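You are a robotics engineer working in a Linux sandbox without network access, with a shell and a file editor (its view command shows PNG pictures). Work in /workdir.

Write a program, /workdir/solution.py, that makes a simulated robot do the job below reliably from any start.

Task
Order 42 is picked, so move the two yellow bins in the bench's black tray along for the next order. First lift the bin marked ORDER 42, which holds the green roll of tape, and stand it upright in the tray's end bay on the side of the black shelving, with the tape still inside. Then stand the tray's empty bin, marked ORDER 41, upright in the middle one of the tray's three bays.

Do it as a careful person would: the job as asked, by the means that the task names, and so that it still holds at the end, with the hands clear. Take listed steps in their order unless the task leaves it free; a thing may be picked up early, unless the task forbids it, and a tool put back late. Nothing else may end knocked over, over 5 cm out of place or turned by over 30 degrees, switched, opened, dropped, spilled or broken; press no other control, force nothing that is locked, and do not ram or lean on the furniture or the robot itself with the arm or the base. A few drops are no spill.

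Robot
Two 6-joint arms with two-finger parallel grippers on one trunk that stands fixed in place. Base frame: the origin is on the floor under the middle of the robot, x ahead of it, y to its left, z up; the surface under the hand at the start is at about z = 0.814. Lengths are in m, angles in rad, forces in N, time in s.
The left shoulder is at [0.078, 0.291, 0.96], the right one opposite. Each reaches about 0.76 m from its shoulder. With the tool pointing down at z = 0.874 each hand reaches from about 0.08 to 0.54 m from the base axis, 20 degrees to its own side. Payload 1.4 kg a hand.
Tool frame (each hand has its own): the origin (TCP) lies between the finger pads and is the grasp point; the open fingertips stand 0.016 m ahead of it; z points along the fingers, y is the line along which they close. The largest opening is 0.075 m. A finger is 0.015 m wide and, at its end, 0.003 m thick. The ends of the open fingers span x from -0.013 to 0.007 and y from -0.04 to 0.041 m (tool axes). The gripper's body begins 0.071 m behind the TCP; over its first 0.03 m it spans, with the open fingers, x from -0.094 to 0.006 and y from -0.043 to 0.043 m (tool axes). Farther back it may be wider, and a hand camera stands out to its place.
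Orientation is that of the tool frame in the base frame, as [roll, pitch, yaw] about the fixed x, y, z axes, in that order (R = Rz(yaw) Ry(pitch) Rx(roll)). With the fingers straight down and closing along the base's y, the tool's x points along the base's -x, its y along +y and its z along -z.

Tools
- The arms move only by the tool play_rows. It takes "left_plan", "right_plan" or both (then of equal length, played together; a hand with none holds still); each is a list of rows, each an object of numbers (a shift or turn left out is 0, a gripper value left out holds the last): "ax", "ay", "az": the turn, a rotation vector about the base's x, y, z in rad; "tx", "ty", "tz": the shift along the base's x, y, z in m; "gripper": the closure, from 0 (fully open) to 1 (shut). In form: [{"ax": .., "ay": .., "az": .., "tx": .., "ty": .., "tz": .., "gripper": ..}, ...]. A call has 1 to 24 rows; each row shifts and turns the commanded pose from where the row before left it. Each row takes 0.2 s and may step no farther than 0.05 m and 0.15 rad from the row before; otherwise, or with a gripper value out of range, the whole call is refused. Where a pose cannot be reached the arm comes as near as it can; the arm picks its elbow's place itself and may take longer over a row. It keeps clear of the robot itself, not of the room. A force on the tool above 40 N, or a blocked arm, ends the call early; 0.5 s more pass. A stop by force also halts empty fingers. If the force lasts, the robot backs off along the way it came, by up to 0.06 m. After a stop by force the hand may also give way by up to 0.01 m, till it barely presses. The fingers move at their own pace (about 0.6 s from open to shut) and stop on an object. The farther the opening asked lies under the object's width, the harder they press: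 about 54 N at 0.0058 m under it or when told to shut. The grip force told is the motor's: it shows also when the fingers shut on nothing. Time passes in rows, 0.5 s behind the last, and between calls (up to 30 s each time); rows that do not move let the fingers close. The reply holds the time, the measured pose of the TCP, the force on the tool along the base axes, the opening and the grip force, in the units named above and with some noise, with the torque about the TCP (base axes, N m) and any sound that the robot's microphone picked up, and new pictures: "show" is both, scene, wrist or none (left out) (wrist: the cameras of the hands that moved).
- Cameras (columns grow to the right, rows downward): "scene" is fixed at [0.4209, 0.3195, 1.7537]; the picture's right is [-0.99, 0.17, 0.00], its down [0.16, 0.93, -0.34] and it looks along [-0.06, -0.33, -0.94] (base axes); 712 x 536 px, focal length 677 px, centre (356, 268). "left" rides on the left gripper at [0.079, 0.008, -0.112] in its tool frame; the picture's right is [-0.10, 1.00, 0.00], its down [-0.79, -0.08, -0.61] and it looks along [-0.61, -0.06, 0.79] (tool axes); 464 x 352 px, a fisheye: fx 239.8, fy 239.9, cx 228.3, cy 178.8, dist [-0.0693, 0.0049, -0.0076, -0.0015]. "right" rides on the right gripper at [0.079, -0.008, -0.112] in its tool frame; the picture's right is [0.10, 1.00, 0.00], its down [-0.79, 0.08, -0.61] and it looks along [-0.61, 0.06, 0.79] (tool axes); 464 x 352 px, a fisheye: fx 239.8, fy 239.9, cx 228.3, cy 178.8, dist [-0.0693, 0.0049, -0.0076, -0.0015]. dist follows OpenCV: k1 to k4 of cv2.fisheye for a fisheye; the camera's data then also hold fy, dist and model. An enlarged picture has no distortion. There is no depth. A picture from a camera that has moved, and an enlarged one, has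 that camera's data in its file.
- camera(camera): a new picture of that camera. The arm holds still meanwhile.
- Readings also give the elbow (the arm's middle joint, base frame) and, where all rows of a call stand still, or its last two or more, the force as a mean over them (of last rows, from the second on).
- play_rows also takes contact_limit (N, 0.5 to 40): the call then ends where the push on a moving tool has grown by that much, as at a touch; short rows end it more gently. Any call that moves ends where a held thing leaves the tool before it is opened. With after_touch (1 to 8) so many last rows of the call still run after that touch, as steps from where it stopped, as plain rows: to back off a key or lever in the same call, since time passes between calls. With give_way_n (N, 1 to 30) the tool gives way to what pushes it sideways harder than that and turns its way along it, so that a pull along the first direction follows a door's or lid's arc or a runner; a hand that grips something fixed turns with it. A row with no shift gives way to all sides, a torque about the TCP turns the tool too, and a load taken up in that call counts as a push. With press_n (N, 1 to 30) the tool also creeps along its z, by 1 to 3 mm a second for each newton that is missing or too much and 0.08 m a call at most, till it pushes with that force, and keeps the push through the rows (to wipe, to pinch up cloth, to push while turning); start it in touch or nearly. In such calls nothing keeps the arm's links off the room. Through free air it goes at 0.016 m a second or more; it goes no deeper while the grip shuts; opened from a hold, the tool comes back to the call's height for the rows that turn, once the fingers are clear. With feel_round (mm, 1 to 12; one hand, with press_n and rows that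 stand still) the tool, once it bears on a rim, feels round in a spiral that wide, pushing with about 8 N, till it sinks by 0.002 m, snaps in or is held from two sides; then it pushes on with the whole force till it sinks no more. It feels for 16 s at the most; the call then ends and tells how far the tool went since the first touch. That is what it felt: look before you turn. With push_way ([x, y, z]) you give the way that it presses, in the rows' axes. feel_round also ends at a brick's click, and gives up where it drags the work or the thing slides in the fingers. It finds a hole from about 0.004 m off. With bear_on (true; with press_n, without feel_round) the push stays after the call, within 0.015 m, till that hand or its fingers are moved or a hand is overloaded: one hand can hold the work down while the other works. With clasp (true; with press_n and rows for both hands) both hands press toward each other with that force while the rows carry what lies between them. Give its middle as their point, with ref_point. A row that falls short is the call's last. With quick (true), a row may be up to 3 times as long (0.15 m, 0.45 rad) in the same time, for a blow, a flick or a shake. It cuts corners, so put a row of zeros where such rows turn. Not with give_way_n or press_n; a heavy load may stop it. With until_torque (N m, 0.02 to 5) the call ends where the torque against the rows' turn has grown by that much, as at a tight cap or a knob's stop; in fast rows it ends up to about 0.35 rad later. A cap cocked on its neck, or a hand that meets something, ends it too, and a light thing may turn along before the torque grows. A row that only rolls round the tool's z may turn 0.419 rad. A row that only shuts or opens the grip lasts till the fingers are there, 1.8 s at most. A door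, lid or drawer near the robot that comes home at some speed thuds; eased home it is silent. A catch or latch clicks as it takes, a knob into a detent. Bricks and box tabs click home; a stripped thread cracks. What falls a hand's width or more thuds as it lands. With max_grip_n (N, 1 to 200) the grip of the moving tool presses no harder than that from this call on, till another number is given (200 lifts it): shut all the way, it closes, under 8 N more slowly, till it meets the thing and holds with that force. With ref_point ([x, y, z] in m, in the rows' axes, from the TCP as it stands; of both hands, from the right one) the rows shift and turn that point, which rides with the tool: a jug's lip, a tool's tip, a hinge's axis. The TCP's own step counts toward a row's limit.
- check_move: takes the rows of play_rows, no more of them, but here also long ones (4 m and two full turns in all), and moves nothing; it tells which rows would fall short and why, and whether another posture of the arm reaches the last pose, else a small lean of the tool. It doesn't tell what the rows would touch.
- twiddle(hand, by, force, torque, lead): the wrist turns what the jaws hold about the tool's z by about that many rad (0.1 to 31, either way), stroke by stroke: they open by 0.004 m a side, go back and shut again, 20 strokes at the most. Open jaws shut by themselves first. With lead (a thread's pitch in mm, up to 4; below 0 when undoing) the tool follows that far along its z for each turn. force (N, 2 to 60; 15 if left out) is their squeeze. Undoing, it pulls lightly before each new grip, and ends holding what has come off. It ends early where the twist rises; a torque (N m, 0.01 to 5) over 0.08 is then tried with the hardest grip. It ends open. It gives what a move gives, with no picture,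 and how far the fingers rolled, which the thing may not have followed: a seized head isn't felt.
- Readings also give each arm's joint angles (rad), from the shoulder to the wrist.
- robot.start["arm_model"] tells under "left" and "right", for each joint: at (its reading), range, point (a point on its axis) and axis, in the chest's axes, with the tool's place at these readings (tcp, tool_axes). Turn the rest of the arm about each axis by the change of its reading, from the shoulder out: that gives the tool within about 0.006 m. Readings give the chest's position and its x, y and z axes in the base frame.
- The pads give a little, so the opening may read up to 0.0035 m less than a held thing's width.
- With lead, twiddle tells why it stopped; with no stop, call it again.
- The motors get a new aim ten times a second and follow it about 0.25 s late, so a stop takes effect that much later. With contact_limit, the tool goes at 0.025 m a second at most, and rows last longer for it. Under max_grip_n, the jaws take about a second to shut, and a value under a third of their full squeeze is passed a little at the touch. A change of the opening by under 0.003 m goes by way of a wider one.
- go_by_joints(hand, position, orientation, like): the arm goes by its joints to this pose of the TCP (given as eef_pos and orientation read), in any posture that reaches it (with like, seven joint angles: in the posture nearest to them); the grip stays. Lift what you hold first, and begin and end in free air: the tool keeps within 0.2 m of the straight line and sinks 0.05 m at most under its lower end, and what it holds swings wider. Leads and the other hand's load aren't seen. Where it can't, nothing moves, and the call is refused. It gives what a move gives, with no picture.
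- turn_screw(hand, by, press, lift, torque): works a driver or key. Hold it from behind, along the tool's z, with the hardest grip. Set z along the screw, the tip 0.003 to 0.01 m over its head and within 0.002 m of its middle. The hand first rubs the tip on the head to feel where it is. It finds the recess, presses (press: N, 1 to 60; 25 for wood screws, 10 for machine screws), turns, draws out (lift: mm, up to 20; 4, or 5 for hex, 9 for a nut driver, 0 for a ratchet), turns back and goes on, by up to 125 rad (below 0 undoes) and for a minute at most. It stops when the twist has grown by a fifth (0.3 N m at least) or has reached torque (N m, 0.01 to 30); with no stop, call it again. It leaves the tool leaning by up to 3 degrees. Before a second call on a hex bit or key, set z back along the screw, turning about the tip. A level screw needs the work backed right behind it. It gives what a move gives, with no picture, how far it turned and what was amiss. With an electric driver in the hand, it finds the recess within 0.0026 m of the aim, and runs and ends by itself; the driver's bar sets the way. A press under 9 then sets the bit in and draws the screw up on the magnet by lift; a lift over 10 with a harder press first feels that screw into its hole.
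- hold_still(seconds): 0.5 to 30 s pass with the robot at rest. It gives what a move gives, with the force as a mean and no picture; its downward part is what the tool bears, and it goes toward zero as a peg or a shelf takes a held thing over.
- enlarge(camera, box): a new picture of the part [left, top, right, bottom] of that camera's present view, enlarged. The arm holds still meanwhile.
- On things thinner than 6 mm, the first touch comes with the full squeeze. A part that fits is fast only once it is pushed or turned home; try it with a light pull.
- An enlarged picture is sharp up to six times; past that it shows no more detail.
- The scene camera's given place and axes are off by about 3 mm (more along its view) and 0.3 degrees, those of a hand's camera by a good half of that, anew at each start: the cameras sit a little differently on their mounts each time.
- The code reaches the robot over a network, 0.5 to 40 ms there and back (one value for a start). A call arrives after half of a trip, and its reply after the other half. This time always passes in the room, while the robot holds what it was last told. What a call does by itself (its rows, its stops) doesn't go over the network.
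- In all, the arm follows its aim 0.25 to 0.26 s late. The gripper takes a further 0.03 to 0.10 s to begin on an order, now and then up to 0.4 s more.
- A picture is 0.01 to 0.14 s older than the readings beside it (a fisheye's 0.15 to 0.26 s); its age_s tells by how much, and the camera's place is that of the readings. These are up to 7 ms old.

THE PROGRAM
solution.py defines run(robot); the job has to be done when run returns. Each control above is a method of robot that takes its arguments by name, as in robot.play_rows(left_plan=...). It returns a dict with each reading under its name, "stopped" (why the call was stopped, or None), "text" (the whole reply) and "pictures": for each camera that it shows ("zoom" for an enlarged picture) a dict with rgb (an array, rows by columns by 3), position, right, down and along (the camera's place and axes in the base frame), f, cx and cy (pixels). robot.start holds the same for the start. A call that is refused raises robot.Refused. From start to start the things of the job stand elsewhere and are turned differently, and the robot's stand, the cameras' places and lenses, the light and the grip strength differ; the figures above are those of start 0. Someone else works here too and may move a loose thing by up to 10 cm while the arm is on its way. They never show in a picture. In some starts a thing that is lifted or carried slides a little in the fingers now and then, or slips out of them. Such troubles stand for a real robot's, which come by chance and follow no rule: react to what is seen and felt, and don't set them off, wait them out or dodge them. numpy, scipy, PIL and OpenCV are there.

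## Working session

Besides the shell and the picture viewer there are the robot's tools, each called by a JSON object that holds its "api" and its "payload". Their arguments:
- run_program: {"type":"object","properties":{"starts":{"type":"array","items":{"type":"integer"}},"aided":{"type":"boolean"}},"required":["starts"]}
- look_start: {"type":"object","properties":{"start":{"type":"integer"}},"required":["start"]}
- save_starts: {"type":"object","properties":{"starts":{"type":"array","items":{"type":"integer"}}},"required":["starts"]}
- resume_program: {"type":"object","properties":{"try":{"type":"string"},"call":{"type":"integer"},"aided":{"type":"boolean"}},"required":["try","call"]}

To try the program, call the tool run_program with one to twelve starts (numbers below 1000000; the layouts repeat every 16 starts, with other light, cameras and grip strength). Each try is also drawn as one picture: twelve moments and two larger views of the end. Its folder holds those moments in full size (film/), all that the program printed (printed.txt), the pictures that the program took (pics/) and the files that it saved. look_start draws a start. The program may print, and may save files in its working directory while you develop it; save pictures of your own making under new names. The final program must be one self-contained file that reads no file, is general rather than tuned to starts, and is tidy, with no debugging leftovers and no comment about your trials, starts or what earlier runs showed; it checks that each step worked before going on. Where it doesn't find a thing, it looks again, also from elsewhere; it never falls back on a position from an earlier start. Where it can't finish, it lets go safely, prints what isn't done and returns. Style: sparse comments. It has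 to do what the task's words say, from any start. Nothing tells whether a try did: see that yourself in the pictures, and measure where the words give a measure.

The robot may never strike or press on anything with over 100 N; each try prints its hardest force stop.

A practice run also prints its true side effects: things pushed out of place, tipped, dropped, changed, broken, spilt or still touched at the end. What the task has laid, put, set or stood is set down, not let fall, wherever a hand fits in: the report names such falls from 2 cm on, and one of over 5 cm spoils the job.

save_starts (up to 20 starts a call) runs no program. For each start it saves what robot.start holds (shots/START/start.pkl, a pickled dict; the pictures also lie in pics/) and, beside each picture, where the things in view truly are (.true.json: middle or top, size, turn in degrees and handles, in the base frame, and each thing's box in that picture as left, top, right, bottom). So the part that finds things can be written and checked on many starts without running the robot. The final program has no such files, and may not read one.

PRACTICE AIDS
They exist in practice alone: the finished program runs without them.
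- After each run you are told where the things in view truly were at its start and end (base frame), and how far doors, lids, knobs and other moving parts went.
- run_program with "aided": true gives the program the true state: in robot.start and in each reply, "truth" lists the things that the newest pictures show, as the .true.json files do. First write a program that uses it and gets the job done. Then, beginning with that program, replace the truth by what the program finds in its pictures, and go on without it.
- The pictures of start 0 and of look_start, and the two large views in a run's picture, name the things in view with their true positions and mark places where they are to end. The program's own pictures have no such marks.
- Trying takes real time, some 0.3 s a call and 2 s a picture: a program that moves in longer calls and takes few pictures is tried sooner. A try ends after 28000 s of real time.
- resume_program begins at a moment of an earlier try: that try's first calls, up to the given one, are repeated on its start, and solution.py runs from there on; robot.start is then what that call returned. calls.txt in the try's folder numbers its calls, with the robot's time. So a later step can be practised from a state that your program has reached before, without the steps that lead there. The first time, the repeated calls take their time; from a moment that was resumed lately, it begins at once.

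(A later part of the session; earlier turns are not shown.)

```bash
cd /workdir; ls; ls runs/024_start4111; cat dev/task.py
```

```text
__pycache__
dev
dev_v1
m.png
m0.png
m1.png
m2.png
m3.png
pics
runs
shots
solution.py
start0
calls.txt
film
film.png
log.pkl
pics
printed.txt
solution.py
trace.txt


class Arm:
    def __init__(self, cell, hand):
        self.cell, self.hand = cell, hand
        self.side = 1 if hand == "left" else -1
        self.kinematics = Kinematics(cell.reading, hand)
        self.aim = self.read()
        self.error = np.zeros(6)

    def read(self):
        return tool_pose(self.cell.reading, self.hand)

    def gap(self):
        return self.cell.reading[f"{self.hand}_finger_gap"]

    def pose(self):
        """Where the tool truly is: its reading, mended by what the cameras showed."""
        return shifted(self.read(), self.error)

    def lag(self):
        return difference(self.read(), self.aim)

    def rows(self, step, pace):
        count = int(np.clip(np.ceil(max(np.linalg.norm(step[:3]) / pace,
                                        np.linalg.norm(step[3:]) / (4 * pace))), 2, 20))
        shares = np.r_[0.5, np.ones(count - 1), 0.5] / count
        return [dict(zip(("tx", "ty", "tz", "ax", "ay", "az"), map(float, share * step))) for share in shares]

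    def step(self, step, pace, **options):
        """Moves the commanded pose by a shift and a turn; tells whether that went through."""
        lag = self.lag()
        whole = self.cell.play({self.hand: self.rows(step, pace)}, **options)
        self.aim = shifted(self.aim, step) if whole else shifted(self.read(), lag)
        return whole

    def go(self, target, pace, **options):
        return self.step(difference(self.pose(), target), pace, **options)

    def settle(self, target):
        """Makes up for the give of the joints, but does not push on against what blocks the hand."""
        for _ in range(3):
            miss = difference(self.pose(), target)
            there = np.linalg.norm(miss[:3]) < 0.003 and np.linalg.norm(miss[3:]) < 0.02
            strain = self.lag() + miss
            blocked = strain[2] < -0.02 or np.linalg.norm(strain[:2]) > 0.045
            if there or blocked or not self.step(0.8 * miss, SLOW):
                break

    def grip(self, closure):
        self.cell.play({self.hand: [{"gripper": closure}]})


class Cell:
    """The robot, its last readings and its cameras."""

    def __init__(self, robot):
        self.robot, self.reading = robot, robot.start
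        self.scene = View(robot.start["pictures"]["scene"])
        self.arms = {hand: Arm(self, hand) for hand in ("left", "right")}

    def play(self, plans, **options):
        plans = {f"{hand}_plan": rows + [{"tz": 0.0}] for hand, rows in plans.items()}
        self.reading = self.robot.play_rows(**plans, **options)
        return not self.reading["stopped"] and "out of reach" not in self.reading["text"]

    def hulls(self):
        return [hull for hand, arm in self.arms.items() for hull in arm_hulls(self.reading, hand, arm.kinematics)]

    def look(self):
        return View(self.robot.camera(camera="scene")["pictures"]["scene"], self.hulls())

    def look_closely(self, pose):
        pixels = self.scene.project(place(pose, box((-0.16, 0.16), (-0.1, 0.1), (0, BIN_HEIGHT))))
        size = np.array(self.scene.free.shape[::-1])
        low = np.clip(pixels.min(0), 0, size - 60)
        high = np.clip(pixels.max(0), low + 60, size)
        reply = self.robot.enlarge(camera="scene", box=[int(v) for v in (*low, *high)])
        return View(reply["pictures"]["zoom"], self.hulls())

    def look_from(self, arm):
        picture = self.robot.camera(camera=arm.hand)["pictures"][arm.hand]
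        return View(picture, gripper_hulls(self.reading, arm.hand))

    def park(self, back=0.0):
        """Takes the hands out of the scene camera's way."""
        for arm in self.arms.values():
            rest = frame((0.22 - back, arm.side * (0.28 + back / 2), FLOOR + 0.226)) @ hand_turn(np.radians(25))
            for _ in range(2):
                if np.linalg.norm(difference(arm.read(), rest)[:3]) > 0.015:
                    arm.step(difference(arm.aim, rest), FAST)


# -------------------------------------------------------------------- task

def hand_turn(pitch):
    """Fingers down and closing along y, leaning forward by the pitch."""
    return frame(turn=(0, np.pi - pitch, 0))


def hover_pose(pose, side, pitch):
    """The tool's pose over the rear part of a bin's side wall, from where its camera looks into the bin."""
    tool = pose @ frame((-0.075, side * BIN_WALL, BIN_HEIGHT + 0.05)) @ hand_turn(pitch)
    return raised(tool, max(0.0, place(pose, BIN_FOOT)[:, 2].max() - FLOOR))


class Bench:
    """The tray and the two bins, as last seen."""

    def __init__(self, cell):
        self.cell = cell
        self.tray = None
        self.end_side = None
        self.bins = {}
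        self.tape_seen = False

    def bay(self, name):
        return self.tray @ frame((0, self.end_side * BAY_PITCH * (name == FULL), 0))

    def stands_in_bay(self, name, slack):
        pose = self.bins[name]
        foot = place(np.linalg.inv(self.bay(name)) @ pose, BIN_FOOT)
        return (tilt_of(pose) < np.radians(3.5) and foot[:, 2].max() < 0.01
                and np.all(np.abs(foot[:, :2]) < BAY_HALF + slack))

    def survey(self):
        """Finds the tray, the bins and the tape: from above with the hands drawn back, then with the hands."""
        self.bins, self.tape_seen = {}, False
        for back, by_hand in ((0.0, False), (0.05, False), (0.0, True), (0.05, True)):
            self.cell.park(back)
            view = self.cell.look()
            if self.tray is None:
                tray, share = find_tray(view)
                if share < 0.5:
                    continue
                self.tray = tray
            rough = find_bins(view, self.tray)
            sightings = [self.examine(rough[k], rough[1 - k], by_hand) for k in (0, 1)]
            poses, shares, greens = zip(*sightings)
            if min(shares) > SURE:
                self.name_bins(poses, greens)
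            if self.tape_seen:
                break
        if not self.bins:
            raise Setback("the tray, the bins or the tape could not be made out")

    def examine(self, rough, other, by_hand):
        """A bin's pose, the share of its outline that was found, and the green in it."""
        hand_pose, hand_share, green = rough, 0.0, 0.0
        if by_hand:
            arm = self.cell.arms["left" if rough[1, 3] > other[1, 3] else "right"]
            arm.go(hover_pose(raised(rough, 0.005), arm.side, np.radians(28)), FAST)
            view = self.cell.look_from(arm)
            seen, hand_share = best_fit(view, (rough, arm.read()[:3, 3], spreads(0.015, 0.008, 3, 3)), [other], 24)
            hand_pose, green = raised(levelled(seen), -clearance(self.tray, levelled(seen))), tape_area(view, seen)
            self.cell.park()
        view = self.cell.look_closely(rough)
        pose, share = resting_pose(view, self.tray, rough, other)
        if share < SURE < hand_share:
            return hand_pose, hand_share, green
        return pose, share, max(green, tape_area(view, pose))

    def name_bins(self, poses, greens):
        across = np.array([place(np.linalg.inv(self.tray), pose[:3, 3])[1] for pose in poses])
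        if self.end_side is None:
            if max(greens) < TAPE_SEEN:
                return
            # The end bay by the shelving is the one across the tape's bin from the empty bin.
            full = np.argmax(greens)
            self.end_side = 1 if across[full] > across[1 - full] else -1
        full = np.argmax(self.end_side * across)
        self.bins = {FULL: poses[full], EMPTY: poses[1 - full]}
        self.tape_seen = greens[full] > TAPE_SEEN


class Transfer:
    """One go at carrying a bin to its bay, by the wall that faces away from the other bin."""

    def __init__(self, bench, name):
        self.name, self.cell, self.tray = name, bench.cell, bench.tray
        self.arm = self.cell.arms["left" if (bench.end_side > 0) == (name == FULL) else "right"]
        self.start, self.goal = bench.bins[name], bench.bay(name)
        self.other = bench.bins[EMPTY if name == FULL else FULL]
        x, y, _ = place(np.linalg.inv(self.tray), self.start[:3, 3])
        self.lift_off = self.tray @ frame((x / 2, y, 0))
        self.held = None
        self.likeness = None
        self.error_at_grasp = None

    def run(self):
        first, last = raised(self.lift_off, CARRY), raised(self.goal, CARRY)
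        way = difference(first, last)
        legs = int(np.ceil(np.linalg.norm(way[:3]) / LEG))
        try:
            self.take()
            for leg in range(legs):
                self.bring(shifted(first, way * leg / legs), 0.012)
            self.bring(last, 0.004)
        finally:
            if self.held is not None and self.grips_wall():
                self.set_down()
            self.let_go()

    def grips_wall(self):
        return WALL_GAP[0] < self.arm.gap() < WALL_GAP[1]

    def bin_pose(self):
        return self.arm.pose() @ self.held

    def choose_grasp(self):
        """The tool's pose on the wall, as near its middle and as upright as the reach allows, and its pitch."""
        stops = (raised(self.start, 0.01), raised(self.lift_off, CARRY + 0.015), raised(self.goal, CARRY + 0.015))
        options = [(back / 0.01 + (pitch - 22) / 3, back, np.radians(pitch))
                   for back in np.arange(0, 0.071, 0.01) for pitch in (22, 26, 30)]
        for _, back, pitch in sorted(options):
            grasp = frame((-0.01 - back, self.arm.side * BIN_WALL, BIN_HEIGHT - GRIP_DEPTH)) @ hand_turn(pitch)
            if all(self.arm.kinematics.reaches(shifted(stop @ grasp, -self.arm.error)) for stop in stops):
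                break
        return grasp, pitch

    def sight(self, spread):
        """Checks that the bin still stands where it stood, and learns where the hand truly is beside it."""
        tool, to_read = self.arm.read(), self.arm.read() @ np.linalg.inv(self.arm.pose())
        prior = (to_read @ self.start, tool[:3, 3], spread)
        seen, hand_share = best_fit(self.cell.look_from(self.arm), prior, [to_read @ self.other], 20)
        error = difference(tool, self.start @ np.linalg.inv(seen) @ tool)
        if hand_share < SURE or np.linalg.norm(error[:3]) > 0.025 or np.linalg.norm(error[3:]) > 0.17:
            raise Setback(f"{self.name} is not where the hand expected it")
        prior = (self.start, self.start[:3, 3], spreads(0.015, 5e-4, 0.1, 2))
        seen, share = best_fit(self.cell.look_closely(self.start), prior, [self.other], 24)
        moved = np.linalg.norm(seen[:2, 3] - self.start[:2, 3]) > 0.006
        if (moved and share > SURE) or max(share, hand_share) < 0.8:
            raise Setback(f"{self.name} is not where it stood")
        self.arm.error = error

    def take(self):
        arm = self.arm
        arm.error = np.zeros(6)
        arm.go(hover_pose(self.start, arm.side, self.choose_grasp()[1]), FAST)
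        self.sight(spreads(0.008, 0.008, 3, 3))
        grasp = self.choose_grasp()[0]
        arm.go(self.start @ frame((-0.02, 0, 0.05)) @ grasp, SLOW)
        if not arm.go(self.start @ grasp, SLOW, contact_limit=18):
            raise Setback(f"the hand did not get down to the wall of {self.name}")
        self.sight(spreads(0.005, 0.003, 1.2, 1.2))
        arm.settle(self.start @ grasp)
        arm.grip(1.0)
        if not self.grips_wall():
            raise Setback(f"the fingers did not close on the wall of {self.name}")
        self.held = np.linalg.inv(arm.pose()) @ self.start
        self.likeness = Likeness(self.cell.look_from(arm), arm.read() @ self.held)
        self.error_at_grasp = arm.error

    def track(self):
        """Looks how the bin sits in the fingers, and from above where it is."""
        if not self.grips_wall():
            raise Setback(f"{self.name} slipped out of the fingers")
        tool = self.arm.read()
        pinch, spread = place(tool, (0, 0, -0.02)), np.array([0.003, 0.002, 0.01, *np.radians([2, 5, 1])])
        seen, agreement = self.likeness.find(self.cell.look_from(self.arm), (tool @ self.held, pinch, spread))
        if agreement < 0.4:
            raise Setback(f"{self.name} cannot be made out in the fingers")
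        self.held = np.linalg.inv(tool) @ seen
        hand = shifted(tool, self.error_at_grasp)
        prior = (hand @ self.held, hand[:3, 3], spreads(0.006, 0.003, 1.2, 1.2))
        seen, share = best_fit(self.cell.look_closely(prior[0]), prior, [self.other], 14)
        if share > 0.7:
            self.arm.error = (self.arm.error + difference(tool, seen @ np.linalg.inv(self.held))) / 2
        if BIN_HEIGHT - np.linalg.inv(self.held)[2, 3] < LEAST_DEPTH or self.held[1, 1] < np.cos(MOST_SAG):
            raise Setback(f"{self.name} has slid to the fingertips")

    def bring(self, target, across):
        """Brings the bin level to a pose over the tray, to within a sideways distance."""
        for _ in range(4):
            tool = target @ np.linalg.inv(self.held)
            if self.arm.go(tool, SLOW):
                self.arm.settle(tool)
            self.track()
            miss = place(np.linalg.inv(target) @ self.bin_pose(), BIN_FOOT) - BIN_FOOT
            if np.all(np.abs(miss) < (0.015, across, 0.007)):
                return
        if miss[:, 2].min() < DIVIDER_TOP + 0.003 - CARRY or np.any(np.abs(miss[:, :2]) > (0.03, across + 0.008)):
            raise Setback(f"{self.name} could not be held clear over the tray")

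    def set_down(self):
        """Lowers the bin till the tray bears it and the arm no longer hangs below its command."""
        arm = self.arm
        for _ in range(5):
            height = clearance(self.tray, self.bin_pose())
            if height > 0.003 and arm.lag()[2] > -0.005:
                arm.step(np.array([0, 0, -height, 0, 0, 0]), GENTLE)
            # The joints spring back as the tray takes over the weight.
            if not arm.step(-arm.lag() * (0, 0, 1, 1, 1, 0) - (0, 0, 0.003, 0, 0, 0), GENTLE):
                break
            if arm.lag()[2] < (0.001 if clearance(self.tray, self.bin_pose()) < 0.003 else -0.002):
                break

    def let_go(self):
        arm = self.arm
        arm.grip(0.4)
        height = self.start[2, 3] + BIN_HEIGHT + 0.06 - arm.pose()[2, 3]
        if height > 0.015:
            arm.step(np.array([-0.5 * height, 0, height, 0, 0, 0]) - arm.lag(), 1.5 * SLOW)
        arm.grip(0.0)


def unfinished(bench, tries):
    """The bins that are not in their bays yet; one that stands askew there is set right once."""
    return [name for name in (FULL, EMPTY) if not bench.stands_in_bay(name, -0.003 if tries[name] < 2 else 0.004)]


def run(robot):
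    bench = Bench(Cell(robot))
    tries, left = {FULL: 0, EMPTY: 0}, [FULL, EMPTY]
    try:
        while True:
            bench.survey()
            left = unfinished(bench, tries)
            if not left or tries[left[0]] == MOST_TRIES:
                break
            tries[left[0]] += 1
            try:
                Transfer(bench, left[0]).run()
            except Setback as setback:
                print(f"Looking again: {setback}.")
    except (Setback, robot.Refused) as trouble:
        print(f"Giving up: {trouble}.")
    for name in left:
        print(f"Not done: {name} is not seen to stand in its new bay.")
    if not bench.tape_seen:
        print(f"Not done: the tape is not seen in {FULL}.")
    elif not left:
        print(f"Done: {FULL} stands in the end bay with its tape, and {EMPTY} in the middle bay.")
```

```bash
cd /workdir; cat dev/arm.py; cat dev/build.sh; cat dev/drop.py; cat dev/t19.py
```

```text
# ------------------------------------------------------------------- robot

class Kinematics:
    def __init__(self, start, hand):
        model = start["arm_model"][hand]
        self.ranges = np.array(model["range"], float)
        self.used = np.flatnonzero(self.ranges[:, 1] > self.ranges[:, 0])
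        self.ranges = self.ranges[self.used]
        chest = frame(start["chest position"])
        chest[:3, :3] = np.array(start["chest axes"]).T
        self.home = np.array(model["at"])[self.used]
        self.points = place(chest, np.array(model["point"])[self.used])
        self.axes = unit(np.array(model["axis"])[self.used] @ chest[:3, :3].T)
        tool = frame(model["tcp"])
        tool[:3, :3] = Rotation.from_matrix(np.array(model["tool_axes"]).T).as_matrix()
        self.tool = chest @ tool

    def forward(self, angles):
        """The tool's pose and the places of the joints."""
        turns = Rotation.from_rotvec(self.axes * (angles - self.home)[:, None]).as_matrix()
        motion, joints = np.eye(4), []
        for point, turn in zip(self.points, turns):
            joints.append(place(motion, point))
            step = np.eye(4)
            step[:3, :3], step[:3, 3] = turn, point - turn @ point
            motion = motion @ step
        return motion @ self.tool, np.array(joints)

    def reaches(self, pose, margin=0.06):
        def miss(angles):
            tool = self.forward(angles)[0]
            return np.r_[tool[:3, 3] - pose[:3, 3], 0.2 * turn_between(pose, tool)]

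        low, high = self.ranges[:, 0] + margin, self.ranges[:, 1] - margin
        fit = least_squares(miss, np.clip(self.home, low + 0.1, high - 0.1), bounds=(low, high), max_nfev=40)
        return np.linalg.norm(fit.fun) < 0.001


def tool_pose(reading, hand):
    pose = frame(reading[f"{hand}_eef_pos"])
    pose[:3, :3] = Rotation.from_euler("xyz", reading[f"{hand}_orientation"]).as_matrix()
    return pose


def box(x, y, z):
    return np.array([(a, b, c) for a in x for b in y for c in z], float)


def gripper_hulls(reading, hand):
    """Point sets whose hulls cover the two fingers and the gripper's body."""
    half = reading[f"{hand}_finger_gap"] / 2
    hulls = [box((-0.095, 0.006), (-0.075, 0.075), (-0.073, -0.1))]
    for side in (-1, 1):
        hulls.append(np.vstack([box((-0.006, 0.006), side * (half + np.array([-0.002, 0.006])), [0.018]),
                                box((-0.075, 0.004), side * (half + np.array([-0.002, 0.034])), [-0.06, -0.075])]))
    return [place(tool_pose(reading, hand), hull) for hull in hulls]


def arm_hulls(reading, hand, kinematics):
    """Point sets whose hulls cover the arm, its gripper and its camera, with some room to spare."""
    ball = unit(box((-1, 0, 1), (-1, 0, 1), (-1, 0, 1)))
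    tool = tool_pose(reading, hand)
    joints = kinematics.forward(np.array(reading[f"{hand}_joint angles"])[kinematics.used])[1]
    rods = [(joints[1], joints[2], 0.05), (joints[2], joints[3], 0.06), (joints[3], joints[4], 0.05),
            (joints[4], joints[5], 0.05), (joints[5], place(tool, (-0.044, 0, -0.1)), 0.045),
            (place(tool, (-0.044, 0, -0.115)), place(tool, (0.085, 0, -0.115)), 0.022)]
    hulls = [np.vstack([a + radius * ball, b + radius * ball]) for a, b, radius in rods]
    return hulls + [(hull[:, None] + 0.006 * ball).reshape(-1, 3) for hull in gripper_hulls(reading, hand)]
cd /workdir; cat dev/vision.py dev/arm.py dev/task.py > dev/clean.py
if [ "$1" = clean ]; then cp dev/clean.py solution.py; else cat dev/clean.py dev/harness.py $1 > solution.py; fi
python3 -m py_compile solution.py

# ===== practice: deliberate drops =====
_rng = None; _count = {}; _at = {}
_bring = Transfer.bring
def _b(tr, target, across):
    global _rng
    if _rng is None: _rng = np.random.default_rng(int(abs(tr.cell.scene.eye.sum()) * 1e6))
    n = _count[tr.name] = _count.get(tr.name, -1) + 1
    at = _at.setdefault(tr.name, _rng.integers(1, 5))
    if n == at:
        tool = target @ np.linalg.inv(tr.held); share = _rng.uniform(0.1, 0.9)
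        tr.arm.step(difference(tr.arm.pose(), tool) * share, SLOW)
        tr.arm.grip(0.7)
        if _rng.random() < 0.5: tr.arm.step(np.array([0, 0, 0.012, 0, 0, 0]), SLOW)
        tr.arm.grip(1.0)
        print(f'DROP {tr.name} leg {n} share {share:.2f} gap {tr.arm.gap()*1000:.1f}')
    return _bring(tr, target, across)
Transfer.bring = _b
import sys,pickle,numpy as np
L=pickle.load(open(sys.argv[1]+'/log.pkl','rb')); a,b=int(sys.argv[2]),int(sys.argv[3])
for i,(n,kw,r) in enumerate(L):
    if a<=i<=b and n=='play_rows':
        T=[t for t in r.get('truth') or [] if t['name']=='parts bin' and t['centre'][2]<1]
        h='left' if 'left_plan' in kw else 'right'; rows=kw[h+'_plan']
        s=np.array([sum(x.get(k,0) for x in rows) for k in ('tx','ty','tz')])
        print(i,r['time'],h,len(rows),(s*1000).round(),(np.array(r[h+'_eef_pos'])*1000).round(),round(r[h+'_finger_gap']*1000),' | '.join(f"{(np.array(t['centre'])*1000).round()} t{t['tilt']} f{(t['foot_top_z'][0]-.814)*1000:.0f}" for t in sorted(T,key=lambda t:t['centre'][1])))
```

```bash
cd /workdir; cat runs/024_start4111/printed.txt | cut -c1-220; python3 dev/t19.py runs/024_start4111 25 60; sed -n 25,60p runs/024_start4111/calls.txt | cut -c1-200
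```

```text
DROP ORDER 42 leg 3 share 0.52 gap 0.0
track! #36 t=39 est [ 492 -163  912] y-0.2 t0.6 f34 TRUE d[  6 -17  23] y0 t11 f-1 err[3 -3 -3 | 0.1 1.2 -1.0] lag[-0 -2 0 | -0.3 0.2 0.3] gap0.0
Looking again: ORDER 42 slipped out of the fingers.
   !! call 45 t=62.1 None ['the right upper arm leant on something, up to 9 N']
   !! call 46 t=63.6 None ['the right upper arm leant on something, up to 7 N']
Giving up: the tray, the bins or the tape could not be made out.
Not done: ORDER 42 is not seen to stand in its new bay.
Not done: ORDER 41 is not seen to stand in its new bay.
Not done: the tape is not seen in ORDER 42.

27 29.4 right 6 [ -5. -45.  -1.] [ 486. -181.  954.] 10 [ 496. -118.  913.] t0 f35 | [531. 133. 877.] t0 f0
28 30.7 right 4 [-1.  1. -3.] [ 485. -182.  951.] 10 [ 494. -119.  909.] t0 f32 | [531. 133. 877.] t0 f0
31 32.6 right 4 [ -3. -22.  -0.] [ 482. -202.  952.] 10 [ 491. -139.  911.] t0 f33 | [531. 133. 877.] t0 f0
32 33.7 right 2 [0. 0. 0.] [ 485. -200.  961.] 22 [ 486. -137.  891.] t4 f9 | [531. 133. 877.] t0 f0
33 35.0 right 4 [ 0.  0. 12.] [ 486. -200.  972.] 22 [ 486. -136.  891.] t3 f9 | [531. 133. 877.] t0 f0
34 36.1 right 2 [0. 0. 0.] [ 487. -199.  973.] 0 [ 486. -146.  889.] t11 f-1 | [531. 133. 877.] t0 f0
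35 37.6 right 5 [ -8. -25. -23.] [ 480. -222.  953.] 0 [ 486. -146.  889.] t11 f-1 | [531. 133. 877.] t0 f0
36 38.9 right 4 [-1. -1. -2.] [ 480. -223.  952.] 0 [ 486. -146.  889.] t11 f-1 | [531. 133. 877.] t0 f0
37 44.6 right 2 [0. 0. 0.] [ 480. -222.  952.] 0 [ 486. -148.  889.] t11 f-1 | [531. 133. 877.] t0 f0
38 46.6 right 6 [-26.   3.  52.] [ 449. -229.  989.] 0 [ 452. -157.  922.] t9 f28 | [531. 133. 877.] t0 f0
39 52.3 right 2 [0. 0. 0.] [ 449. -227.  991.] 0 [ 452. -156.  925.] t10 f31 | [531. 133. 877.] t0 f0
40 55.6 right 11 [-234.  -58.   36.] [ 225. -282. 1042.] 0 [ 236. -211.  973.] t8 f80 | [531. 133. 877.] t0 f0
44 59.5 left 4 [-50.  25.   0.] [ 174.  306. 1042.] 75 [ 236. -211.  973.] t8 f80 | [531. 133. 877.] t0 f0
45 62.1 right 4 [-50. -25.   0.] [ 210. -306. 1059.] 0 [ 240. -233.  998.] t16 f82 | [531. 133. 877.] t0 f0
46 63.6 right 4 [0. 0. 0.] [ 176. -306. 1042.] 48 [ 281. -233.  912.] t22 f8 | [531. 133. 877.] t0 f0
50 67.4 left 4 [ 50. -25.   0.] [ 217.  280. 1039.] 75 [ 283. -244.  903.] t11 f4 | [531. 133. 877.] t0 f0
51 68.7 right 4 [50. 25.  0.] [ 216. -281. 1038.] 75 [ 283. -244.  903.] t11 f4 | [531. 133. 877.] t0 f0
53 72.1 left 11 [240. -85. -37.] [ 456.  196. 1000.] 75 [ 283. -244.  903.] t11 f4 | [531. 133. 877.] t0 f0
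55 74.9 left 11 [-240.   85.   37.] [ 222.  279. 1039.] 75 [ 284. -244.  903.] t11 f4 | [531. 133. 877.] t0 f0
57 77.0 right 7 [  3. -22. -35.] [ 221. -301. 1006.] 75 [ 284. -244.  903.] t11 f4 | [531. 133. 877.] t0 f0
59 79.9 right 7 [-3. 22. 35.] [ 218. -281. 1038.] 75 [ 284. -244.  903.] t11 f4 | [531. 133. 877.] t0 f0
25 27.1 s camera
26 27.6 s enlarge
27 29.4 s play_rows
28 30.7 s play_rows
29 30.7 s camera
30 31.1 s enlarge
31 32.6 s play_rows
32 33.7 s play_rows
33 35.0 s play_rows
34 36.1 s play_rows
35 37.6 s play_rows
36 38.9 s play_rows
37 44.6 s play_rows
38 46.6 s play_rows
39 52.3 s play_rows
40 55.6 s play_rows
41 55.6 s camera
42 56.3 s enlarge
43 56.5 s enlarge
44 59.5 s play_rows
45 62.1 s play_rows
46 63.6 s play_rows
47 63.6 s camera
48 64.3 s enlarge
49 64.5 s enlarge
50 67.4 s play_rows
51 68.7 s play_rows
52 68.7 s camera
53 72.1 s play_rows
54 72.1 s camera
55 74.9 s play_rows
56 74.9 s enlarge
57 77.0 s play_rows
58 77.0 s camera
59 79.9 s play_rows
60 79.9 s enlarge
```

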